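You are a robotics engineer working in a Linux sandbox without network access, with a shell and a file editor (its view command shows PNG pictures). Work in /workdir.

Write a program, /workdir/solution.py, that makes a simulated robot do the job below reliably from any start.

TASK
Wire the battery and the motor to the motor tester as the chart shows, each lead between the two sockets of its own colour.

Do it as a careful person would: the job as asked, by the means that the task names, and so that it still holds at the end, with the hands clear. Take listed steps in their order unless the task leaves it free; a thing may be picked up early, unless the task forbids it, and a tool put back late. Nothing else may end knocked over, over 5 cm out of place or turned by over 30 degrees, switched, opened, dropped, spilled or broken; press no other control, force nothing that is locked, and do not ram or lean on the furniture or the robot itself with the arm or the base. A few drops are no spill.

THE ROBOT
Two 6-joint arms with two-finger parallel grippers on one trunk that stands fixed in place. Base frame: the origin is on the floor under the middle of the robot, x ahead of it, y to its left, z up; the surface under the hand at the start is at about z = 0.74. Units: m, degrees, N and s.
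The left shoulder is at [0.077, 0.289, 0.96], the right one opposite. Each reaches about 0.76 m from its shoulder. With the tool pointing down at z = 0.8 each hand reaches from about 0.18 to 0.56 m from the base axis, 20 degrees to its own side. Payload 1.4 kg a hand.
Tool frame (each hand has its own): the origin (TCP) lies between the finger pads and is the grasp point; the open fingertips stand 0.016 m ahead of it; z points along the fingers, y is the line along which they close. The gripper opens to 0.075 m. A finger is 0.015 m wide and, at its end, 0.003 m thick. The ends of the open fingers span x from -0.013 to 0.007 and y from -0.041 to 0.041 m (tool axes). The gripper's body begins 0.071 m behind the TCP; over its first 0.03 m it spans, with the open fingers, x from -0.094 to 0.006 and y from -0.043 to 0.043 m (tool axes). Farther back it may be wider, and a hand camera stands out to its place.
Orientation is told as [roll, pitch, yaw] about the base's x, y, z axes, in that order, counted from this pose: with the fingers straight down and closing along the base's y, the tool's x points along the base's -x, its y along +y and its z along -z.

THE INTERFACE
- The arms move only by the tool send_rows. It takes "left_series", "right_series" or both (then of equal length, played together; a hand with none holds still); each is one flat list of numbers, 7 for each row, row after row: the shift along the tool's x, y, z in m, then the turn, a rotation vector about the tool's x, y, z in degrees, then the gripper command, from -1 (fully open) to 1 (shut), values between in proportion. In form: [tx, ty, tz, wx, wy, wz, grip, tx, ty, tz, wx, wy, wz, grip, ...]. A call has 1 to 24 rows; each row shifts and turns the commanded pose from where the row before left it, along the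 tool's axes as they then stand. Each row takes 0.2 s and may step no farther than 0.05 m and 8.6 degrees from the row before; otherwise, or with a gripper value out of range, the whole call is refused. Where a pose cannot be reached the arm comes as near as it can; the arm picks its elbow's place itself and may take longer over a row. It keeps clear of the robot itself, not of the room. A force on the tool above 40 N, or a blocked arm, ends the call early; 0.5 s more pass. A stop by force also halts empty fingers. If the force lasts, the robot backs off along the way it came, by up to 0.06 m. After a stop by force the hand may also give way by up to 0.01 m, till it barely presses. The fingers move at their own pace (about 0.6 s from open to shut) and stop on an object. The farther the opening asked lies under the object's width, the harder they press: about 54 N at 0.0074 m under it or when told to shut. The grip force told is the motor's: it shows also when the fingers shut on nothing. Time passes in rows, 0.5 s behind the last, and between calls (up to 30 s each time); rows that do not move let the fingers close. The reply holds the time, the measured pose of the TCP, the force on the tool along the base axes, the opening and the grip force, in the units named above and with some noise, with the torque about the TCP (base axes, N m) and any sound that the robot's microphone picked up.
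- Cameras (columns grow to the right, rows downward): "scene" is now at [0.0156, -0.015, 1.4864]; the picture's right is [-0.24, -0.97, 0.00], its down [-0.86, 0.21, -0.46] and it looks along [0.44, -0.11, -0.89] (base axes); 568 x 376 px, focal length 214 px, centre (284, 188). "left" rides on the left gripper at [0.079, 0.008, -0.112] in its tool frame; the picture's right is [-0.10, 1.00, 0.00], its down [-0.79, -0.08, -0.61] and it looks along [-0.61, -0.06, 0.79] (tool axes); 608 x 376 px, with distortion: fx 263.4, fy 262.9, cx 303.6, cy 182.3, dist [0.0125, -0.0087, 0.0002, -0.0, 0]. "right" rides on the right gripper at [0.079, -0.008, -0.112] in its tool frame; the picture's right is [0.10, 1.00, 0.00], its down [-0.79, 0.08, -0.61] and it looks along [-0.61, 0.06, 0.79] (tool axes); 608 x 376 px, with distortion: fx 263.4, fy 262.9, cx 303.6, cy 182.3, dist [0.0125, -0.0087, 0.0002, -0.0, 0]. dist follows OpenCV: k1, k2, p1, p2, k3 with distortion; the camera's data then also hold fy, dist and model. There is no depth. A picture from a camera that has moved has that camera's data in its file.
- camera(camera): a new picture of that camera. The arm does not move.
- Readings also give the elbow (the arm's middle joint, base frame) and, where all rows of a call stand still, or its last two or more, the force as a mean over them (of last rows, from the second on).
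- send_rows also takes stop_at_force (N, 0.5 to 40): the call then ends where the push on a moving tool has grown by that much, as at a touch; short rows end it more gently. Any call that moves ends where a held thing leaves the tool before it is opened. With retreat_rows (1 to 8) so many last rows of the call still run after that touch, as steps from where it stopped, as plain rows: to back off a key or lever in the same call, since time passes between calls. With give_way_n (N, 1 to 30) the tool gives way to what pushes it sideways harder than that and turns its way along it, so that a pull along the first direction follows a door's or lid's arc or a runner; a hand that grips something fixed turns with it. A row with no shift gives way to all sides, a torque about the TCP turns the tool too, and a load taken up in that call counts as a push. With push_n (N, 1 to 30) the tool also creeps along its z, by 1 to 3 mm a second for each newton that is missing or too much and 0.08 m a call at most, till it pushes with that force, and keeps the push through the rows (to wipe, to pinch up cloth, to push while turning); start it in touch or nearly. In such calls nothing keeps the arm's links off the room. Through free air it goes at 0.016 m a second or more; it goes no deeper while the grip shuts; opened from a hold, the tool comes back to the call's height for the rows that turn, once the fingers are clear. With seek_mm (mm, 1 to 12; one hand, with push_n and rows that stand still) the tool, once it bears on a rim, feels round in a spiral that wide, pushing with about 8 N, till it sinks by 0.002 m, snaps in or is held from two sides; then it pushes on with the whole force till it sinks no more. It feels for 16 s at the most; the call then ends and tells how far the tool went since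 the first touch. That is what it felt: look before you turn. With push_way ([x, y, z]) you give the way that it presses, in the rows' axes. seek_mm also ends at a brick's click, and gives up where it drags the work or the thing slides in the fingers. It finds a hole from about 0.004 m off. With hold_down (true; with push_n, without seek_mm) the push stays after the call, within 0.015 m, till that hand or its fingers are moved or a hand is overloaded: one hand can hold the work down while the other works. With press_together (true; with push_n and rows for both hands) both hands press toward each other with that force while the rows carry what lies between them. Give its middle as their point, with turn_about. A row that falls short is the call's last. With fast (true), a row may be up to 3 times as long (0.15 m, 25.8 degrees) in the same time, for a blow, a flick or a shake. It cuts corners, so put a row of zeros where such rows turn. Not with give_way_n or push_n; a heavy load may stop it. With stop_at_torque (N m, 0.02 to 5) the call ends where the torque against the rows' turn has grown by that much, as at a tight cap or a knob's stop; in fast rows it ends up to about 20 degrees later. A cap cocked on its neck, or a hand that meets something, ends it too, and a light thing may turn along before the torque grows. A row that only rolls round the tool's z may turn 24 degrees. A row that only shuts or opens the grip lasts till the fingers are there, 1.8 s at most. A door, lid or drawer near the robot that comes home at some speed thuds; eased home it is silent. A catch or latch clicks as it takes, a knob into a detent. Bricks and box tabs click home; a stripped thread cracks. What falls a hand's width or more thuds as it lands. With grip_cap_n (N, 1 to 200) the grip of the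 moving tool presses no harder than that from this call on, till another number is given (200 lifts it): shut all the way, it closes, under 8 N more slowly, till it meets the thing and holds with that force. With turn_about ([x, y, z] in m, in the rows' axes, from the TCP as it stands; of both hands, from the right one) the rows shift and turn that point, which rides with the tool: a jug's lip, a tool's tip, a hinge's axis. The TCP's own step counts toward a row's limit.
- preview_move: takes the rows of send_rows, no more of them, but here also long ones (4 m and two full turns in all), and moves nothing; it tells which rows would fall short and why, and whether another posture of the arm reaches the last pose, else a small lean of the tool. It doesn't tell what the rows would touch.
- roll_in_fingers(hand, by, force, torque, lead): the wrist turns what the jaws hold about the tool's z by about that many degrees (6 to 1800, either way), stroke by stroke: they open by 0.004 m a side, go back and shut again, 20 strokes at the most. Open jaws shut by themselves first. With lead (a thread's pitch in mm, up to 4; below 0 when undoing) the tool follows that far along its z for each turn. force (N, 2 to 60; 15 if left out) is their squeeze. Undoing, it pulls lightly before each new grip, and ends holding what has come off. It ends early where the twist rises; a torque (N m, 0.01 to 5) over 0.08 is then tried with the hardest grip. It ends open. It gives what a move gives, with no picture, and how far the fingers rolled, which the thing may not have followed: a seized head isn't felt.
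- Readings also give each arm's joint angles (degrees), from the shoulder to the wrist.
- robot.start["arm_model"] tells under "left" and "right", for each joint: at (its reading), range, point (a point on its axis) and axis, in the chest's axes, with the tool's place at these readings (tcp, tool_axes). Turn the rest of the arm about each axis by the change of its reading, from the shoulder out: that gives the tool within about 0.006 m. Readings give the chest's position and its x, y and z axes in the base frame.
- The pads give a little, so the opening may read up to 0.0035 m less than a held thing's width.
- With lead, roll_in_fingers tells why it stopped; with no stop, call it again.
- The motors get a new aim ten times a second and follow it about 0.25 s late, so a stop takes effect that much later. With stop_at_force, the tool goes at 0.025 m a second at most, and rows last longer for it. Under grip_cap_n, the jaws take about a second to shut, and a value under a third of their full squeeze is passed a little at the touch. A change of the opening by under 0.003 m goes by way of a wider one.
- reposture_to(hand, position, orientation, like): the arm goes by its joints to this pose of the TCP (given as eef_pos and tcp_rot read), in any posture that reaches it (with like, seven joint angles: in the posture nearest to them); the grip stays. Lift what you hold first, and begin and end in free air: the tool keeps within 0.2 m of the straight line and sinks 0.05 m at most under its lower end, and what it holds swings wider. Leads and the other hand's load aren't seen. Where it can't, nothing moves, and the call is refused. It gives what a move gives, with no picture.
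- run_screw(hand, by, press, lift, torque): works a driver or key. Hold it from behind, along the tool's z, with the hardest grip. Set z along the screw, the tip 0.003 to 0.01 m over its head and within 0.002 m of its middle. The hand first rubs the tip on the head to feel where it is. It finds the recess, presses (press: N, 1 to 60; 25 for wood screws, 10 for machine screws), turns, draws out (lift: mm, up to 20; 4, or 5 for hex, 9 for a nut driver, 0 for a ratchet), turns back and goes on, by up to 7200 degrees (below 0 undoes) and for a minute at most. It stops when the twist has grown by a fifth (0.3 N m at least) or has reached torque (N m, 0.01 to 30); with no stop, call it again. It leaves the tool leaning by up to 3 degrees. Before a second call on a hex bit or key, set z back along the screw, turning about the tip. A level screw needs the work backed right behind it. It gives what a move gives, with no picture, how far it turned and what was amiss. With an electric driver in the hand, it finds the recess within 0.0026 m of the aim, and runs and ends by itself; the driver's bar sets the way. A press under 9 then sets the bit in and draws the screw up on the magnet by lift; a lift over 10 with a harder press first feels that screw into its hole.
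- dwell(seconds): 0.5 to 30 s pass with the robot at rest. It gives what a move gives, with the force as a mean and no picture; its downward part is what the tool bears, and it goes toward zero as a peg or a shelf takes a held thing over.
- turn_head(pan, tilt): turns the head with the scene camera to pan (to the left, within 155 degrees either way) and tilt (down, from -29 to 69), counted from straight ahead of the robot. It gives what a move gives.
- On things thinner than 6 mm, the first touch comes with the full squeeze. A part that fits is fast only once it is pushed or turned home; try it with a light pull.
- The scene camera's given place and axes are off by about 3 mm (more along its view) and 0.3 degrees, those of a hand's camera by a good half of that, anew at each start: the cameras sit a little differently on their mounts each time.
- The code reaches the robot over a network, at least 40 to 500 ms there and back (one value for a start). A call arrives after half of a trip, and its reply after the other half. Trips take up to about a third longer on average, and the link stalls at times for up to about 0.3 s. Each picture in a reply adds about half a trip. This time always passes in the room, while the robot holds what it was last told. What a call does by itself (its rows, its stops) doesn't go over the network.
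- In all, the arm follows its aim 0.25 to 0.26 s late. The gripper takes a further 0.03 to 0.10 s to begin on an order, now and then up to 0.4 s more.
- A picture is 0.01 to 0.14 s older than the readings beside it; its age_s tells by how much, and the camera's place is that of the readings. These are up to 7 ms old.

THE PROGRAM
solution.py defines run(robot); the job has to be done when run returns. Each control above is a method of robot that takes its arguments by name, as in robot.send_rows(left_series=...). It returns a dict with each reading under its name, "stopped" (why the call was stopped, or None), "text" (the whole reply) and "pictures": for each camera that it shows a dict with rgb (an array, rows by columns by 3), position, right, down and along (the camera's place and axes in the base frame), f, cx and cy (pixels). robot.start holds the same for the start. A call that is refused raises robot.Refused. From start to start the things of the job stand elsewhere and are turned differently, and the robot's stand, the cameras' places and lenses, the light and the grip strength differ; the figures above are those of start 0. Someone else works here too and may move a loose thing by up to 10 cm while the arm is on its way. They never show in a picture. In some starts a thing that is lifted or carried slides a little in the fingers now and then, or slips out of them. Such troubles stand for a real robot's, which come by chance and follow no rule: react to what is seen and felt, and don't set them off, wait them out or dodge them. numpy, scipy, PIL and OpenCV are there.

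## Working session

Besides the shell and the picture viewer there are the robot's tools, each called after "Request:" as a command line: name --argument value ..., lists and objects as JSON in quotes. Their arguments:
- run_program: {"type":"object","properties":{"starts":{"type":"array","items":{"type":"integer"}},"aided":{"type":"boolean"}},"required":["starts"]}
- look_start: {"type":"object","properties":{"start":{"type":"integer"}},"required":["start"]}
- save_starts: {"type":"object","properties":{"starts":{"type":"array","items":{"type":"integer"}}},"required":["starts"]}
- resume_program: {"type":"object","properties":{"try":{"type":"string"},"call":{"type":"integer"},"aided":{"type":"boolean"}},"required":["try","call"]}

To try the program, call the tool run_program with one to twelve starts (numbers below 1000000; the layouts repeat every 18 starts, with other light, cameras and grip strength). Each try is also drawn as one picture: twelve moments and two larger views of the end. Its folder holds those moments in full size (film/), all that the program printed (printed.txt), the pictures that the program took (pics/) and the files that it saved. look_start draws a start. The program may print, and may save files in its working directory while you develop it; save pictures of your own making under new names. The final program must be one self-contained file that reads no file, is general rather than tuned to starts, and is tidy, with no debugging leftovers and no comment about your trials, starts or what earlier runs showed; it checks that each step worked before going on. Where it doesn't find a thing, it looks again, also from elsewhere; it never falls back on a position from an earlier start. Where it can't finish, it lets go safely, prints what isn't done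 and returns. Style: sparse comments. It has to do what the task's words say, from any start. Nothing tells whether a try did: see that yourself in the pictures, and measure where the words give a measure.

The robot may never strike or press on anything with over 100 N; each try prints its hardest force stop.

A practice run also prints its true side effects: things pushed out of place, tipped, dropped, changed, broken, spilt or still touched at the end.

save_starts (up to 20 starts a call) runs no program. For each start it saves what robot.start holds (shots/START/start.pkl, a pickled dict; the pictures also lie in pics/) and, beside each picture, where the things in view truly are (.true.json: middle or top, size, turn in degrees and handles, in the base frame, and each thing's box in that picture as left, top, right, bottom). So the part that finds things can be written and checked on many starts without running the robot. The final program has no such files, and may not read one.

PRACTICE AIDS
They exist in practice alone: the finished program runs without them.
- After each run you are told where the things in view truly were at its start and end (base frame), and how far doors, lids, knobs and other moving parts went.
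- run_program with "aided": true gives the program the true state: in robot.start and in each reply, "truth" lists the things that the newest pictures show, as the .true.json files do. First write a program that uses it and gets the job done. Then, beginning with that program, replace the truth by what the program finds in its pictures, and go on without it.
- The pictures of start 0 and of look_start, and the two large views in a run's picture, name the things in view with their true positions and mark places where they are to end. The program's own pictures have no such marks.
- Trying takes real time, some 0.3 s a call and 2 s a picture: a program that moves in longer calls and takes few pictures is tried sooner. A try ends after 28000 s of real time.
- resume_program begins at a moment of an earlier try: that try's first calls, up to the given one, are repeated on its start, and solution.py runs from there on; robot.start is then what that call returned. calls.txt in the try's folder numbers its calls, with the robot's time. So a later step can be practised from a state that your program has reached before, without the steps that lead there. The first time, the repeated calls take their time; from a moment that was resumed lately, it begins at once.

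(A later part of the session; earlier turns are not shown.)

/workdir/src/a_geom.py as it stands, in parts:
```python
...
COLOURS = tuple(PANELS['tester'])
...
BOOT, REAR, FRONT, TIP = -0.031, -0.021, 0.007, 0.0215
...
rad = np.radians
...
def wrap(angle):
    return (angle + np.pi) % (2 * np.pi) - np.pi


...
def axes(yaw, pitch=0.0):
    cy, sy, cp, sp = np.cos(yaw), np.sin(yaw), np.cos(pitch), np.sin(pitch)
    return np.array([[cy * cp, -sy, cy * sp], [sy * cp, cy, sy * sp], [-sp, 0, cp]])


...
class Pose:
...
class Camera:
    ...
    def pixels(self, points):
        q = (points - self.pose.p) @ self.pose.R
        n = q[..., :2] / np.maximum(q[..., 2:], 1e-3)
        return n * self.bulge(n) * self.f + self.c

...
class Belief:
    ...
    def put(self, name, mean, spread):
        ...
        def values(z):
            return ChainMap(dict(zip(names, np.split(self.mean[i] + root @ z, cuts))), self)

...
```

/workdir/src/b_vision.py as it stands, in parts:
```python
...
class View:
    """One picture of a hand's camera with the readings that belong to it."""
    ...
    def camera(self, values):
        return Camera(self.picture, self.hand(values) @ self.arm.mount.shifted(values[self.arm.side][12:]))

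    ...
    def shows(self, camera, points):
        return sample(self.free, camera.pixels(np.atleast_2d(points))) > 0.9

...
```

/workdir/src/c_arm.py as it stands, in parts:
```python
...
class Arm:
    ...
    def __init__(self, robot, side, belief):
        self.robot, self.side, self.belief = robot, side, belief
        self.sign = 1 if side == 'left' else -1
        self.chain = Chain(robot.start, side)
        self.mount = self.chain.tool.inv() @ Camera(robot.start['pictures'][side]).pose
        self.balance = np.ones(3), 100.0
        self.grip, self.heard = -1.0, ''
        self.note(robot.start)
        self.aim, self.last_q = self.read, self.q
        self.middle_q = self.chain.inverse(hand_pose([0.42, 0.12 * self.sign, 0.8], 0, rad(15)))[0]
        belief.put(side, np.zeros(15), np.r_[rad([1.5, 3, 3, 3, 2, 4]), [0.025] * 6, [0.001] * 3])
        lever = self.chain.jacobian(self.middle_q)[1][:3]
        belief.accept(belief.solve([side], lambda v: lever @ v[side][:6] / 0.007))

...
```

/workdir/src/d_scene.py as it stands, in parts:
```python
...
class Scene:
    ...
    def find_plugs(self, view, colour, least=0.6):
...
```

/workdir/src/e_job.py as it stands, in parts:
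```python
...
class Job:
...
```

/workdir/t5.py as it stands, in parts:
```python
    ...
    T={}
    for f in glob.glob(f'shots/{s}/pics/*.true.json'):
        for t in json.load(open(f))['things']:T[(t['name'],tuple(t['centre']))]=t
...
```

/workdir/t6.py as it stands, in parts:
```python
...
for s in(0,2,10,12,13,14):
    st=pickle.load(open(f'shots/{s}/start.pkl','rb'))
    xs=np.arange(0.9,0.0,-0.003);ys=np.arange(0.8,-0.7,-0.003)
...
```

```bash
cd /workdir; cat > t8.py <<'E'
import pickle,json,glob,numpy as np,cv2,time
exec(''.join(open(f).read() for f in sorted(glob.glob('src/*.py'))))
np.set_printoptions(precision=3, suppress=True, linewidth=200)
class R:pass
good=[];bad=[];miss=0;tot=0;t0=time.time()
for s in range(18):
    r=R();r.start=pickle.load(open(f'shots/{s}/start.pkl','rb'))
    job=Job(r);job.belief.put('tester',[0.47,0,0],[1,1,1])
    T={}
    for f in glob.glob(f'shots/{s}/pics/*.true.json'):
        for t in json.load(open(f))['things']:
            if 'plug' in t['name']:T[(t['name'],tuple(t['centre']))]=t
    for a in job.arms:
        v=View(a,r.start['pictures'][a.side]);cam=v.camera(job.belief)
        det=[p for c in COLOURS for p in job.scene.find_plugs(v,c,0.4)]
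        def d(p,t):return np.array(t['centre'][:2])-p.values[:2]
        offs=[min((d(p,t) for t in T.values() if p.colour in t['name']),key=np.linalg.norm) for p in det if p.quality>0.7]
        off=np.median(offs,0) if offs else np.zeros(2)
        hit=set()
        for p in det:
            k,t=min(((k,t) for k,t in T.items() if p.colour in t['name']),key=lambda kt:np.linalg.norm(d(p,kt[1])-off))
            e=np.linalg.norm(d(p,t)-off);ye=np.degrees(wrap(p.values[3]-rad(t['yaw']+90)))
            if e<0.014 and (abs(ye)<15 or s==6):good.append(p.quality);hit.add(k)
            else:bad.append(p.quality);print('false',s,a.side,p.colour,p.values,'q%.2f e%.0f ye%.0f'%(p.quality,e*1e3,ye))
        for k,t in T.items():
            P=Pose(np.array(t['centre'])-np.r_[off,0],axes(rad(t['yaw']+90)))
            if v.shows(cam,P([[BOOT,0,0],[0,0,0],[TIP+.005,0,0],[0,0.01,0],[0,-0.01,0]])).all():
                tot+=1
                if k not in hit:miss+=1;print('missed',s,a.side,k,cam.pixels(P.p))
print(miss,tot,np.percentile(good,[0,2,10,50]),time.time()-t0)
E
python3 t8.py
```

```text
false 0 left red [ 0.546 -0.443  0.746  1.858 -0.001] q0.45 e368 ye102
false 0 left red [ 0.534 -0.42   0.746  1.847  0.001] q0.51 e343 ye102
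false 0 left red [ 0.55  -0.399  0.746  2.144 -0.   ] q0.43 e327 ye119
false 0 left black [ 0.547 -0.417  0.746 -1.006  0.   ] q0.65 e608 ye-59
false 0 left black [0.553 0.147 0.746 1.516 0.003] q0.56 e118 ye86
false 0 left black [ 0.551  0.081  0.746 -1.661  0.002] q0.52 e150 ye-96
false 0 left yellow [ 0.37  -0.27   0.746  0.612 -0.001] q0.82 e17 ye4
false 0 left yellow [ 0.396 -0.315  0.746  0.616  0.004] q0.81 e19 ye4
false 0 left yellow [ 0.326 -0.291  0.746 -2.747  0.004] q0.50 e49 ye172
false 0 left orange [ 0.524 -0.279  0.746  1.627  0.005] q0.44 e317 ye121
missed 0 left ('yellow plug', (0.36, -0.242, 0.746)) [ 58.57  118.965]
missed 0 left ('yellow plug', (0.385, -0.284, 0.746)) [ 43.252 137.686]
false 0 right red [ 0.538 -0.39   0.746  1.908  0.001] q0.42 e328 ye105
false 0 right red [ 0.551 -0.428  0.746 -1.341 -0.001] q0.45 e369 ye-81
false 0 right black [ 0.563 -0.229  0.746  0.812  0.002] q0.55 e442 ye46
false 0 right black [ 0.561  0.125  0.746 -2.139  0.001] q0.51 e128 ye-124
false 0 right black [ 0.525  0.111  0.746 -2.71  -0.003] q0.44 e112 ye-156
false 0 right orange [ 0.526 -0.233  0.746  1.512 -0.   ] q0.43 e285 ye115
false 1 left black [ 0.264 -0.108  0.746 -1.131  0.001] q0.44 e341 ye-69
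false 1 left black [0.252 0.299 0.746 1.631 0.001] q0.52 e150 ye89
false 1 left black [ 0.268 -0.14   0.746  1.332  0.004] q0.43 e369 ye72
false 1 left yellow [ 0.417 -0.187  0.746 -0.158 -0.001] q0.95 e15 ye1
false 1 left yellow [ 0.274 -0.127  0.746 -1.481  0.003] q0.43 e144 ye-75
missed 1 left ('yellow plug', (0.387, -0.155, 0.746)) [115.917 146.965]
false 1 right black [ 0.25   0.046  0.746 -1.579  0.   ] q0.51 e235 ye-94
false 1 right black [ 0.25   0.109  0.746  1.579 -0.001] q0.46 e188 ye86
false 1 right black [ 0.25   0.024  0.746 -1.581  0.   ] q0.50 e253 ye-95
false 1 right yellow [ 0.411 -0.097  0.746 -2.977 -0.001] q0.44 e5 ye-161
false 1 right yellow [ 0.261 -0.085  0.746  0.594 -0.   ] q0.44 e147 ye44
false 2 left red [ 0.551 -0.477  0.746 -0.916  0.   ] q0.48 e400 ye-63
false 2 left red [ 0.53  -0.436  0.746  1.851  0.   ] q0.47 e355 ye95
false 2 left black [ 0.551  0.044  0.746 -0.002 -0.   ] q0.63 e122 ye-32
false 2 left black [ 0.2   -0.176  0.746  1.597  0.001] q0.48 e361 ye60
false 2 left yellow [ 0.402 -0.145  0.746 -2.877  0.001] q0.68 e22 ye-179
false 2 left yellow [ 0.53  -0.297  0.746  2.22  -0.003] q0.50 e147 ye113
false 2 left yellow [ 0.523 -0.289  0.746 -0.976  0.004] q0.56 e136 ye-70
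false 2 left yellow [ 0.411 -0.188  0.746  0.462 -0.002] q0.49 e23 ye12
false 2 left orange [ 0.528 -0.31   0.746  1.583  0.003] q0.43 e297 ye84
false 2 right red [ 0.547 -0.427  0.746  2.682 -0.002] q0.44 e341 ye143
false 2 right red [ 0.54  -0.473  0.746 -0.615  0.   ] q0.49 e382 ye-46
false 2 right black [0.382 0.107 0.746 0.583 0.005] q0.81 e19 ye1
false 2 right black [ 0.337  0.31   0.746 -2.751 -0.003] q0.44 e200 ye170
false 2 right black [0.409 0.07  0.746 0.588 0.003] q0.73 e17 ye2
false 2 right black [ 0.553  0.493  0.746  2.949 -0.   ] q0.48 e404 ye137
false 2 right black [ 0.533 -0.167  0.746 -3.111  0.   ] q0.47 e269 ye150
false 2 right blue [ 0.563 -0.278  0.746 -0.736 -0.004] q0.63 e238 ye-11
false 2 right yellow [ 0.382 -0.159  0.746  0.72   0.001] q0.51 e25 ye27
false 2 right yellow [ 0.558 -0.292  0.746 -0.026  0.001] q0.65 e166 ye-15
false 2 right orange [ 0.497 -0.146  0.746  1.624  0.   ] q0.45 e188 ye86
missed 2 right ('black plug', (0.408, 0.139, 0.746)) [472.314 146.936]
missed 2 right ('black plug', (0.434, 0.098, 0.746)) [442.893 157.715]
false 3 left red [ 0.519 -0.36   0.746  1.841 -0.001] q0.46 e389 ye76
false 3 left red [ 0.555 -0.347  0.746  0.199  0.001] q0.52 e394 ye-19
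false 3 left black [ 0.549 -0.154  0.746  2.266  0.   ] q0.45 e393 ye140
false 3 left black [ 0.529 -0.151  0.746  3.051 -0.001] q0.45 e378 ye-175
false 3 left black [ 0.557  0.135  0.746 -0.157  0.   ] q0.56 e251 ye1
false 3 left yellow [ 0.399 -0.17   0.746  2.194 -0.   ] q0.44 e5 ye160
false 3 left yellow [ 0.426 -0.129  0.746  2.196 -0.001] q0.47 e6 ye160
false 3 left orange [ 0.345  0.053  0.746 -0.043  0.002] q0.41 e81 ye-6
false 3 right red [0.546 0.301 0.746 0.872 0.001] q0.56 e325 ye19
false 3 right black [ 0.537 -0.171  0.746  0.699  0.004] q0.65 e418 ye50
false 3 right black [0.545 0.277 0.746 1.66  0.001] q0.60 e250 ye105
false 3 right black [ 0.537  0.196  0.746  0.781 -0.   ] q0.52 e235 ye55
false 3 right black [ 0.532 -0.036  0.746 -1.368  0.002] q0.49 e314 ye-68
false 3 right blue [ 0.559 -0.147  0.746 -0.679 -0.002] q0.65 e170 ye-24
false 3 right yellow [ 0.547 -0.159  0.746 -3.26  -0.002] q0.52 e142 ye-153
false 3 right orange [ 0.499 -0.029  0.746  1.653 -0.   ] q0.47 e135 ye91
false 3 right orange [ 0.557 -0.172  0.746  0.74  -0.002] q0.47 e286 ye38
false 3 right orange [ 0.501 -0.172  0.746  1.525  0.   ] q0.43 e262 ye83
missed 3 right ('black plug', (0.311, 0.205, 0.746)) [563.271  79.527]
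missed 3 right ('black plug', (0.303, 0.158, 0.746)) [532.719  68.908]
false 4 left red [ 0.557 -0.3    0.746  1.832 -0.001] q0.42 e386 ye109
false 4 left black [ 0.211 -0.163  0.746  1.787  0.003] q0.55 e338 ye107
false 4 left black [ 0.212 -0.128  0.746  1.504 -0.001] q0.51 e306 ye91
false 4 left black [ 0.552  0.128  0.746 -3.064  0.001] q0.40 e228 ye-171
false 4 left yellow [ 0.222 -0.152  0.746 -0.479  0.001] q0.47 e112 ye-27
false 4 left orange [ 0.533 -0.15   0.746  1.714  0.006] q0.46 e283 ye123
false 4 right red [ 0.514 -0.274  0.746  1.956  0.001] q0.48 e363 ye116
false 4 right black [ 0.339  0.24   0.746 -0.07   0.001] q0.92 e15 ye1
false 4 right black [ 0.559 -0.127  0.746  0.582 -0.   ] q0.62 e383 ye38
false 4 right black [ 0.199  0.1    0.746 -1.582  0.   ] q0.43 e151 ye-86
false 4 right black [ 0.514  0.521  0.746 -3.228 -0.003] q0.42 e345 ye-180
false 4 right orange [ 0.471  0.19   0.746 -0.491  0.   ] q0.80 e15 ye-3
false 4 right orange [0.347 0.222 0.746 1.368 0.005] q0.43 e118 ye103
false 4 right orange [ 0.525  0.02   0.746  1.642 -0.001] q0.48 e147 ye119
false 4 right orange [ 0.514 -0.124  0.746  1.585  0.001] q0.51 e274 ye116
missed 4 right ('black plug', (0.321, 0.208, 0.746)) [478.575 120.416]
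false 5 left red [ 0.49  -0.247  0.746  1.855 -0.001] q0.49 e370 ye115
false 5 left red [ 0.48  -0.228  0.746  1.944  0.001] q0.45 e349 ye120
false 5 left black [ 0.483 -0.042  0.746 -3.019  0.   ] q0.44 e387 ye-156
false 5 left black [ 0.49  -0.222  0.746 -1.04   0.   ] q0.61 e563 ye-43
false 5 left black [ 0.49   0.153  0.746 -3.143  0.001] q0.42 e214 ye-163
false 5 left blue [ 0.519 -0.122  0.746 -1.043 -0.002] q0.65 e234 ye-51
false 5 left yellow [ 0.515 -0.129  0.746  2.49   0.005] q0.49 e186 ye155
false 5 right red [ 0.477 -0.209  0.746  2.518 -0.   ] q0.41 e337 ye153
false 5 right black [ 0.49  -0.085  0.746  0.681  0.003] q0.64 e437 ye56
false 5 right black [ 0.507  0.362  0.746  1.609 -0.001] q0.63 e135 ye109
false 5 right black [ 0.498  0.281  0.746  0.773 -0.   ] q0.56 e148 ye61
false 5 right blue [ 0.509 -0.062  0.746 -0.79  -0.005] q0.58 e211 ye-36
false 5 right yellow [ 0.499 -0.073  0.746  2.982 -0.002] q0.50 e167 ye-177
false 5 right yellow [ 0.338 -0.063  0.746 -2.997 -0.001] q0.43 e6 ye-160
false 5 right orange [ 0.507 -0.086  0.746  0.692 -0.003] q0.51 e300 ye47
false 5 right orange [ 0.453 -0.083  0.746  1.508 -0.001] q0.50 e273 ye93
false 5 right orange [ 0.454  0.072  0.746  1.561 -0.003] q0.46 e141 ye96
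false 6 left black [ 0.46   0.298  0.746 -0.55   0.001] q0.80 e14 ye5
false 6 left black [0.241 0.147 0.746 1.717 0.   ] q0.43 e234 ye134
false 6 left yellow [ 0.507 -0.111  0.746  0.768  0.004] q0.72 e20 ye-167
false 6 left yellow [ 0.507 -0.138  0.746 -0.11  -0.002] q0.79 e24 ye-178
missed 6 left ('yellow plug', (0.483, -0.111, 0.746)) [171.028 182.052]
missed 6 left ('yellow plug', (0.48, -0.135, 0.748)) [157.288 182.45 ]
false 6 right black [ 0.559 -0.015  0.746 -2.276 -0.   ] q0.47 e296 ye-94
false 6 right black [ 0.241 -0.121  0.746 -0.227 -0.   ] q0.42 e436 ye23
false 6 right yellow [ 0.45  -0.133  0.746 -2.733 -0.001] q0.47 e37 ye31
false 6 right yellow [ 0.385 -0.166  0.746 -2.7   -0.002] q0.43 e107 ye33
false 6 right yellow [ 0.434 -0.136  0.746  0.69   0.005] q0.47 e54 ye-132
false 6 right orange [ 0.372 -0.503  0.746  1.564  0.   ] q0.58 e654 ye62
false 7 left red [ 0.533 -0.453  0.746  1.797  0.   ] q0.41 e400 ye129
false 7 left red [ 0.525 -0.454  0.746 -1.261 -0.   ] q0.43 e398 ye-46
false 7 left black [ 0.18  -0.284  0.746 -1.587 -0.001] q0.67 e454 ye-98
false 7 left black [ 0.181 -0.222  0.746  1.543  0.002] q0.63 e403 ye81
false 7 left black [ 0.534 -0.429  0.746 -0.867  0.002] q0.62 e543 ye-57
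false 7 left blue [ 0.29  -0.144  0.746 -1.872  0.002] q0.55 e132 ye-100
false 7 left yellow [ 0.268 -0.157  0.746 -0.137 -0.002] q0.44 e43 ye-5
false 7 left orange [ 0.513 -0.285  0.746  1.644  0.006] q0.47 e362 ye62
false 7 right red [ 0.513 -0.382  0.746  1.795  0.001] q0.47 e343 ye129
false 7 right red [0.519 0.201 0.746 0.865 0.   ] q0.52 e261 ye75
false 7 right black [ 0.524 -0.236  0.746  0.759  0.002] q0.55 e369 ye36
false 7 right black [0.52  0.181 0.746 1.636 0.002] q0.59 e120 ye87
false 7 right blue [ 0.546 -0.212  0.746 -0.736 -0.001] q0.58 e149 ye-35
false 7 right blue [ 0.286 -0.127  0.746 -1.678 -0.001] q0.43 e124 ye-89
false 7 right yellow [ 0.535 -0.222  0.746 -3.228  0.001] q0.53 e241 ye178
false 7 right yellow [ 0.311 -0.145  0.746  2.851 -0.   ] q0.45 e13 ye166
false 7 right orange [ 0.543 -0.236  0.746  0.77  -0.   ] q0.52 e348 ye12
false 7 right orange [ 0.492 -0.233  0.746  1.612  0.001] q0.51 e322 ye60
false 7 right orange [ 0.486 -0.085  0.746  1.583 -0.002] q0.49 e192 ye59
false 8 left red [ 0.508 -0.328  0.746 -0.823 -0.001] q0.43 e463 ye-42
false 8 left red [ 0.541 -0.312  0.746  0.506 -0.   ] q0.46 e463 ye34
false 8 left red [ 0.511 -0.29   0.746  2.093 -0.   ] q0.44 e430 ye125
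false 8 left black [ 0.507 -0.307  0.746 -1.039  0.003] q0.64 e546 ye-47
false 8 left black [ 0.49   0.248  0.746  1.617 -0.002] q0.56 e175 ye106
false 8 left black [ 0.499 -0.047  0.746 -1.285  0.001] q0.51 e314 ye-61
false 8 left blue [ 0.534 -0.206  0.746 -1.035 -0.003] q0.61 e270 ye-57
false 8 left yellow [ 0.364 -0.094  0.746  0.211  0.004] q0.88 e15 ye5
false 8 left yellow [ 0.373 -0.145  0.746  0.22   0.003] q0.81 e20 ye6
missed 8 left ('yellow plug', (0.346, -0.073, 0.746)) [ 73.744 109.353]
missed 8 left ('yellow plug', (0.352, -0.12, 0.746)) [ 45.656 116.572]
false 8 right red [ 0.473 -0.256  0.746  2.653 -0.   ] q0.49 e401 ye157
false 8 right black [ 0.475 -0.133  0.746  0.731  0.003] q0.57 e393 ye55
false 8 right black [ 0.469  0.293  0.746  1.7   -0.001] q0.58 e182 ye110
false 8 right blue [ 0.491 -0.11   0.746 -0.748 -0.002] q0.65 e201 ye-41
false 8 right yellow [ 0.487 -0.12   0.746 -3.2   -0.003] q0.42 e155 ye170
false 8 right orange [ 0.335  0.109  0.746 -3.058  0.005] q0.51 e39 ye180
false 8 right orange [ 0.491 -0.133  0.746  0.765  0.001] q0.52 e272 ye39
false 8 right orange [0.306 0.101 0.746 0.351 0.002] q0.49 e69 ye15
false 9 left black [ 0.503 -0.43   0.746  2.626 -0.001] q0.67 e740 ye160
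false 9 left black [0.238 0.301 0.746 1.628 0.   ] q0.50 e322 ye103
false 9 left yellow [ 0.495 -0.191  0.746 -0.512 -0.002] q0.99 e19 ye3
false 9 left yellow [ 0.519 -0.147  0.746 -0.526  0.003] q0.96 e17 ye2
false 9 left yellow [ 0.472 -0.118  0.746  2.488  0.001] q0.54 e39 ye175
false 9 left yellow [ 0.459 -0.168  0.746  2.671  0.004] q0.49 e23 ye-175
false 9 left yellow [ 0.418 -0.085  0.746  2.603  0.002] q0.46 e103 ye-179
missed 9 left ('yellow plug', (0.493, -0.136, 0.746)) [145.793 199.141]
missed 9 left ('yellow plug', (0.468, -0.177, 0.746)) [118.115 190.862]
false 9 right black [ 0.543  0.311  0.746 -0.194  0.005] q0.78 e20 ye-1
false 9 right black [ 0.243  0.084  0.746  1.564 -0.001] q0.64 e365 ye100
false 9 right black [ 0.535  0.269  0.746 -0.187  0.004] q0.72 e23 ye-1
false 9 right black [ 0.548  0.17   0.746 -2.554  0.   ] q0.41 e121 ye-136
false 9 right black [ 0.552 -0.042  0.746 -2.927  0.   ] q0.43 e334 ye-158
false 9 right orange [ 0.549 -0.145  0.746  1.549 -0.   ] q0.52 e297 ye55
false 9 right orange [ 0.548 -0.014  0.746  1.669 -0.001] q0.47 e178 ye62
missed 9 right ('black plug', (0.558, 0.36, 0.746)) [532.29  222.187]
missed 9 right ('black plug', (0.55, 0.312, 0.746)) [510.119 217.214]
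false 10 left red [ 0.444 -0.395  0.746  1.933 -0.   ] q0.41 e355 ye115
false 10 left black [ 0.492 -0.242  0.746 -0.997  0.   ] q0.41 e383 ye-57
false 10 left black [ 0.475  0.063  0.746 -1.805  0.   ] q0.48 e138 ye-103
false 10 left blue [ 0.488 -0.278  0.746 -0.964 -0.001] q0.71 e197 ye-42
false 10 left yellow [ 0.31  -0.234  0.746  2.683  0.002] q0.45 e49 ye-172
false 10 left yellow [ 0.336 -0.195  0.746  2.572  0.004] q0.41 e49 ye-179
false 10 left orange [ 0.435 -0.263  0.746  1.624  0.001] q0.48 e283 ye82
false 10 right red [ 0.496 -0.438  0.746  2.261 -0.001] q0.56 e385 ye134
false 10 right black [0.342 0.076 0.746 0.158 0.007] q0.85 e17 ye9
false 10 right black [0.338 0.119 0.746 0.152 0.004] q0.83 e24 ye9
false 10 right black [ 0.506 -0.269  0.746  0.866  0.002] q0.52 e384 ye50
false 10 right black [0.47  0.154 0.746 1.789 0.   ] q0.60 e114 ye103
false 10 right black [ 0.532 -0.134  0.746  0.151  0.   ] q0.62 e281 ye9
false 10 right blue [ 0.525 -0.243  0.746 -0.596 -0.002] q0.66 e192 ye-21
false 10 right yellow [ 0.399 -0.246  0.746 -0.503  0.004] q0.96 e19 ye5
false 10 right yellow [ 0.375 -0.288  0.746 -0.512 -0.002] q0.97 e21 ye5
false 10 right yellow [ 0.514 -0.256  0.746 -3.067  0.002] q0.47 e132 ye-142
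false 10 right yellow [ 0.358 -0.225  0.746  2.631 -0.   ] q0.41 e39 ye-175
false 10 right orange [ 0.526 -0.268  0.746  0.825 -0.006] q0.57 e290 ye36
false 10 right orange [ 0.47  -0.274  0.746  1.719 -0.   ] q0.44 e273 ye87
missed 10 right ('black plug', (0.363, 0.142, 0.746)) [569.307 134.589]
missed 10 right ('black plug', (0.362, 0.094, 0.746)) [538.81 130.94]
missed 10 right ('yellow plug', (0.388, -0.246, 0.746)) [299.135 126.176]
missed 10 right ('yellow plug', (0.361, -0.286, 0.746)) [270.95  104.804]
false 11 left red [ 0.557 -0.273  0.746  1.864  0.001] q0.40 e358 ye117
false 11 left black [ 0.561  0.235  0.746  3.    -0.001] q0.51 e145 ye-163
false 11 left yellow [ 0.434 -0.161  0.746  0.32   0.001] q0.94 e18 ye0
false 11 left yellow [ 0.413 -0.167  0.746 -0.026  0.003] q0.48 e24 ye-20
false 11 left yellow [ 0.355 -0.125  0.746 -2.978  0.002] q0.41 e60 ye171
false 11 left orange [ 0.545 -0.13   0.746  1.628  0.004] q0.42 e320 ye85
missed 11 left ('yellow plug', (0.403, -0.134, 0.746)) [ 74.278 148.756]
false 11 right red [ 0.55  -0.281  0.746 -2.925  0.   ] q0.58 e359 ye-158
false 11 right black [ 0.22  -0.083  0.746  1.487 -0.   ] q0.59 e429 ye110
false 11 right black [ 0.531 -0.123  0.746 -2.392  0.   ] q0.56 e419 ye-112
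false 11 right black [ 0.217 -0.121  0.746 -1.65   0.001] q0.53 e463 ye-70
false 11 right black [ 0.542  0.014  0.746 -3.076  0.001] q0.46 e290 ye-151
false 11 right yellow [ 0.31  -0.122  0.746 -2.922 -0.001] q0.41 e117 ye175
false 11 right orange [ 0.54  -0.085  0.746  1.65  -0.002] q0.41 e272 ye87
false 11 right orange [ 0.317 -0.479  0.746 -1.647  0.001] q0.55 e640 ye-102
false 11 right orange [ 0.554  0.073  0.746  1.534 -0.005] q0.44 e164 ye80
false 12 left red [ 0.515 -0.476  0.746  1.78  -0.002] q0.47 e387 ye124
false 12 left red [ 0.533 -0.437  0.746 -0.314  0.001] q0.41 e356 ye4
false 12 left black [ 0.55   0.026  0.746 -3.161 -0.001] q0.56 e222 ye-146
false 12 left black [ 0.517 -0.452  0.746 -0.983  0.001] q0.61 e574 ye-21
false 12 left blue [ 0.509 -0.279  0.746 -1.725 -0.001] q0.40 e137 ye-101
false 12 left yellow [ 0.51  -0.313  0.746  2.11  -0.004] q0.50 e98 ye113
false 12 left yellow [ 0.412 -0.323  0.746  2.64  -0.   ] q0.41 e5 ye143
false 12 left orange [ 0.507 -0.321  0.746  1.6    0.005] q0.50 e352 ye113
false 12 right black [ 0.373  0.176  0.746 -0.538  0.   ] q0.82 e25 ye4
false 12 right black [ 0.541  0.095  0.746 -2.988 -0.001] q0.47 e177 ye-136
false 12 right black [ 0.343  0.13   0.746 -0.572 -0.005] q0.70 e18 ye2
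false 12 right black [ 0.548 -0.149  0.746 -3.033 -0.001] q0.42 e331 ye-139
false 12 right blue [ 0.537 -0.22   0.746 -1.492 -0.002] q0.42 e135 ye-87
false 12 right orange [ 0.38   0.073  0.746 -0.292  0.002] q1.00 e15 ye4
false 12 right orange [ 0.535 -0.28   0.746  1.564 -0.001] q0.42 e340 ye111
missed 12 right ('black plug', (0.353, 0.137, 0.746)) [571.761 137.533]
missed 12 right ('black plug', (0.325, 0.098, 0.746)) [560.412 116.987]
missed 12 right ('orange plug', (0.359, 0.044, 0.746)) [509.248 135.48 ]
false 13 left red [ 0.546 -0.489  0.746  2.183 -0.   ] q0.41 e364 ye118
false 13 left red [ 0.528 -0.506  0.746  1.692  0.001] q0.46 e374 ye90
false 13 left red [ 0.535 -0.531  0.746 -3.183  0.   ] q0.44 e400 ye171
false 13 left black [ 0.545 -0.508  0.746 -0.978  0.   ] q0.63 e612 ye-87
false 13 left black [ 0.54  -0.295  0.746 -0.819  0.   ] q0.49 e412 ye-78
false 13 left black [ 0.185 -0.286  0.746 -1.615 -0.001] q0.64 e401 ye-124
false 13 left blue [ 0.397 -0.257  0.746  0.024  0.   ] q0.96 e17 ye0
false 13 left blue [ 0.527 -0.311  0.746 -1.208  0.004] q0.50 e150 ye-70
false 13 left yellow [ 0.299 -0.282  0.746  0.498 -0.001] q0.91 e15 ye1
false 13 left yellow [ 0.322 -0.33   0.746  0.516  0.002] q0.92 e21 ye2
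false 13 left yellow [ 0.528 -0.348  0.746  2.068 -0.006] q0.60 e204 ye90
false 13 left yellow [ 0.23  -0.31   0.746 -2.819  0.001] q0.48 e87 ye170
false 13 left yellow [ 0.278 -0.351  0.746 -2.784  0.001] q0.44 e65 ye173
false 13 left orange [ 0.526 -0.377  0.746  1.739  0.002] q0.51 e381 ye108
missed 13 left ('blue plug', (0.391, -0.216, 0.746)) [141.62 162.76]
missed 13 left ('yellow plug', (0.301, -0.244, 0.746)) [ 89.167 108.78 ]
missed 13 left ('yellow plug', (0.324, -0.286, 0.746)) [ 70.68  127.323]
false 13 right red [ 0.5   -0.412  0.746  1.703  0.   ] q0.47 e312 ye91
false 13 right red [ 0.492 -0.424  0.746 -1.241 -0.001] q0.42 e320 ye-78
false 13 right red [0.529 0.179 0.746 0.862 0.002] q0.43 e281 ye42
false 13 right black [ 0.517 -0.273  0.746  0.691  0.003] q0.52 e419 ye9
false 13 right black [0.527 0.154 0.746 1.612 0.   ] q0.55 e198 ye61
false 13 right blue [ 0.537 -0.25   0.746 -0.729  0.001] q0.56 e170 ye-43
false 13 right yellow [ 0.529 -0.261  0.746 -3.086 -0.001] q0.44 e224 ye155
false 13 right yellow [ 0.29  -0.293  0.746  0.288 -0.001] q0.42 e19 ye-11
false 13 right orange [ 0.537 -0.272  0.746  0.618  0.004] q0.57 e338 ye43
false 13 right orange [ 0.484 -0.271  0.746  1.613  0.001] q0.44 e305 ye100
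false 14 left red [ 0.542 -0.471  0.746  1.816 -0.   ] q0.43 e384 ye127
false 14 left red [ 0.526 -0.448  0.746  1.83   0.   ] q0.44 e356 ye128
false 14 left black [ 0.196 -0.213  0.746  1.601  0.   ] q0.47 e314 ye94
false 14 left black [ 0.556  0.102  0.746  1.531 -0.   ] q0.64 e224 ye90
false 14 left black [ 0.197 -0.302  0.746 -1.564 -0.001] q0.51 e396 ye-88
false 14 left blue [ 0.52  -0.269  0.746 -1.566  0.001] q0.43 e109 ye-103
false 14 left yellow [ 0.524 -0.305  0.746  2.148 -0.004] q0.51 e147 ye109
false 14 left yellow [ 0.519 -0.297  0.746 -0.972  0.004] q0.50 e142 ye-70
false 14 left orange [ 0.521 -0.333  0.746  1.714 -0.   ] q0.46 e330 ye70
false 14 right red [ 0.527 -0.416  0.746  2.504 -0.   ] q0.41 e334 ye166
false 14 right red [ 0.515 -0.439  0.746  1.746 -0.   ] q0.43 e349 ye123
false 14 right red [ 0.504 -0.444  0.746 -1.404 -0.001] q0.42 e349 ye-57
false 14 right black [ 0.534 -0.291  0.746  0.715  0.003] q0.56 e421 ye43
false 14 right black [ 0.542  0.138  0.746  1.624 -0.   ] q0.59 e218 ye95
false 14 right blue [ 0.554 -0.268  0.746 -0.741 -0.001] q0.51 e144 ye-55
false 14 right yellow [ 0.541 -0.278  0.746 -3.307  0.001] q0.48 e174 ye157
false 14 right yellow [ 0.316 -0.264  0.746 -2.836  0.002] q0.44 e42 ye-176
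false 14 right orange [ 0.498 -0.138  0.746  1.562 -0.002] q0.48 e154 ye62
false 14 right orange [ 0.498 -0.286  0.746  1.605  0.001] q0.50 e283 ye64
false 14 right orange [ 0.551 -0.292  0.746  0.737 -0.002] q0.45 e311 ye14
false 15 left red [ 0.559 -0.321  0.746  1.97   0.001] q0.45 e348 ye100
false 15 left black [ 0.546  0.275  0.746 -3.154  0.001] q0.48 e170 ye148
false 15 left black [ 0.539 -0.097  0.746  2.15  -0.   ] q0.47 e340 ye92
false 15 left yellow [ 0.297 -0.081  0.746 -0.337 -0.004] q0.42 e55 ye-2
false 15 left orange [ 0.541 -0.019  0.746  1.609  0.003] q0.45 e200 ye81
false 15 right red [0.556 0.363 0.746 0.89  0.   ] q0.59 e303 ye38
false 15 right black [ 0.554 -0.112  0.746  0.59   0.002] q0.62 e396 ye3
false 15 right black [ 0.551  0.025  0.746 -3.103  0.001] q0.47 e283 ye151
false 15 right black [0.556 0.337 0.746 1.658 0.   ] q0.56 e222 ye64
false 15 right blue [ 0.559 -0.074  0.746  2.594 -0.   ] q0.42 e254 ye154
false 15 right yellow [ 0.312 -0.016  0.746 -0.172 -0.002] q0.40 e25 ye7
false 15 right orange [0.434 0.203 0.746 0.273 0.006] q0.72 e3 ye22
false 15 right orange [ 0.51   0.043  0.746  1.602 -0.001] q0.54 e165 ye81
false 15 right orange [ 0.515 -0.111  0.746  1.538 -0.   ] q0.52 e311 ye77
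missed 15 right ('orange plug', (0.441, 0.177, 0.746)) [439.213 187.168]
false 16 left red [0.285 0.011 0.746 0.219 0.004] q0.86 e17 ye-3
false 16 left red [ 0.395 -0.259  0.746  1.887 -0.001] q0.58 e276 ye92
false 16 left red [ 0.414 -0.24   0.746  2.36  -0.001] q0.46 e266 ye119
false 16 left black [ 0.497  0.219  0.746  1.357 -0.   ] q0.61 e111 ye72
false 16 left black [ 0.465 -0.051  0.746 -0.047 -0.003] q0.43 e243 ye-9
false 16 left black [ 0.468  0.084  0.746 -3.205  0.001] q0.42 e123 ye170
false 16 left blue [ 0.328 -0.057  0.746 -0.403  0.004] q0.66 e28 ye-2
false 16 left blue [ 0.348 -0.017  0.746 -0.417  0.005] q0.71 e23 ye-3
false 16 left blue [ 0.448 -0.171  0.746 -0.998 -0.002] q0.65 e138 ye-36
false 16 left yellow [ 0.328 -0.16   0.746  0.09   0.001] q0.63 e56 ye-13
false 16 left yellow [ 0.336 -0.195  0.746  0.072 -0.   ] q0.65 e41 ye-14
false 16 left yellow [ 0.335 -0.156  0.746 -2.754  0.003] q0.48 e53 ye-176
false 16 left yellow [ 0.344 -0.193  0.746 -2.664  0.001] q0.47 e33 ye-171
missed 16 left ('red plug', (0.306, -0.024, 0.746)) [182.832  75.589]
missed 16 left ('blue plug', (0.377, -0.052, 0.746)) [182.739 129.907]
missed 16 left ('blue plug', (0.36, -0.097, 0.746)) [146.412 121.615]
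missed 16 left ('yellow plug', (0.386, -0.212, 0.746)) [ 79.258 145.402]
missed 16 left ('yellow plug', (0.401, -0.257, 0.746)) [ 57.339 156.715]
false 16 right red [ 0.507 -0.35   0.746 -1.305 -0.001] q0.42 e398 ye-91
false 16 right red [0.462 0.298 0.746 1.058 0.   ] q0.49 e321 ye45
false 16 right black [0.376 0.173 0.746 0.242 0.003] q0.92 e14 ye8
false 16 right black [0.366 0.221 0.746 0.239 0.003] q0.83 e19 ye8
false 16 right black [ 0.496 -0.162  0.746  0.753  0.004] q0.59 e348 ye37
false 16 right black [ 0.506 -0.118  0.746  3.09  -0.   ] q0.58 e309 ye171
false 16 right black [ 0.463  0.28   0.746  1.737 -0.001] q0.59 e101 ye94
false 16 right blue [ 0.509 -0.138  0.746 -0.674 -0.001] q0.51 e169 ye-18
false 16 right yellow [ 0.398 -0.2    0.746  0.423  0.001] q0.90 e24 ye6
false 16 right yellow [ 0.413 -0.246  0.746  0.362  0.001] q0.66 e24 ye3
false 16 right yellow [ 0.419 -0.243  0.746 -2.36   0.001] q0.45 e30 ye-153
false 16 right orange [ 0.511 -0.163  0.746  0.883 -0.002] q0.47 e298 ye57
missed 16 right ('black plug', (0.396, 0.206, 0.746)) [519.839 134.202]
missed 16 right ('black plug', (0.401, 0.158, 0.746)) [488.318 134.298]
missed 16 right ('yellow plug', (0.386, -0.212, 0.746)) [243.191 100.811]
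missed 16 right ('yellow plug', (0.401, -0.257, 0.746)) [211.497 107.889]
false 17 left red [ 0.479 -0.318  0.746 -1.084 -0.   ] q0.49 e346 ye-47
false 17 left red [ 0.515 -0.308  0.746  0.173 -0.001] q0.48 e345 ye25
false 17 left red [ 0.503 -0.282  0.746  2.067 -0.   ] q0.43 e318 ye133
false 17 left black [0.413 0.267 0.746 0.46  0.001] q0.89 e19 ye-5
false 17 left black [0.435 0.223 0.746 0.43  0.   ] q0.90 e17 ye-5
false 17 left black [ 0.551  0.172  0.746 -1.759 -0.001] q0.50 e143 ye-131
false 17 left black [ 0.481 -0.293  0.746 -1.165  0.   ] q0.60 e521 ye-97
false 17 left blue [ 0.533 -0.205  0.746 -0.987 -0.002] q0.60 e217 ye-75
false 17 left yellow [ 0.418 -0.17   0.746  0.136  0.001] q0.89 e20 ye-5
false 17 left yellow [ 0.411 -0.123  0.746  0.155  0.003] q0.90 e15 ye-4
false 17 left orange [ 0.478 -0.169  0.746  1.509  0.004] q0.43 e325 ye124
false 17 left orange [ 0.492 -0.018  0.746  1.485  0.002] q0.46 e217 ye123
missed 17 left ('black plug', (0.404, 0.272, 0.746)) [363.744  97.87 ]
missed 17 left ('black plug', (0.428, 0.231, 0.746)) [332.758 118.165]
missed 17 left ('yellow plug', (0.436, -0.113, 0.746)) [ 98.907 145.194]
missed 17 left ('yellow plug', (0.447, -0.16, 0.746)) [ 73.878 154.249]
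false 17 right red [ 0.496 -0.257  0.746  2.101  0.001] q0.41 e314 ye135
false 17 right black [ 0.416  0.312  0.746  0.537 -0.005] q0.94 e23 ye-0
false 17 right black [ 0.44   0.266  0.746  0.523 -0.003] q0.81 e18 ye-0
false 17 right black [ 0.546 -0.121  0.746  0.543 -0.003] q0.63 e390 ye1
false 17 right black [ 0.551  0.016  0.746 -3.155  0.001] q0.45 e265 ye149
false 17 right blue [ 0.553 -0.087  0.746  2.551  0.001] q0.51 e187 ye128
false 17 right yellow [ 0.559 -0.111  0.746  2.969 -0.001] q0.64 e115 ye157
false 17 right orange [0.511 0.022 0.746 1.676 0.001] q0.43 e215 ye134
false 17 right orange [ 0.501 -0.116  0.746  1.573  0.   ] q0.55 e308 ye128
missed 17 right ('black plug', (0.404, 0.272, 0.746)) [505.638 172.921]
missed 17 right ('black plug', (0.428, 0.231, 0.746)) [473.44  182.724]
43 311 [0.531 0.712 0.801 0.909] 46.95934748649597
```

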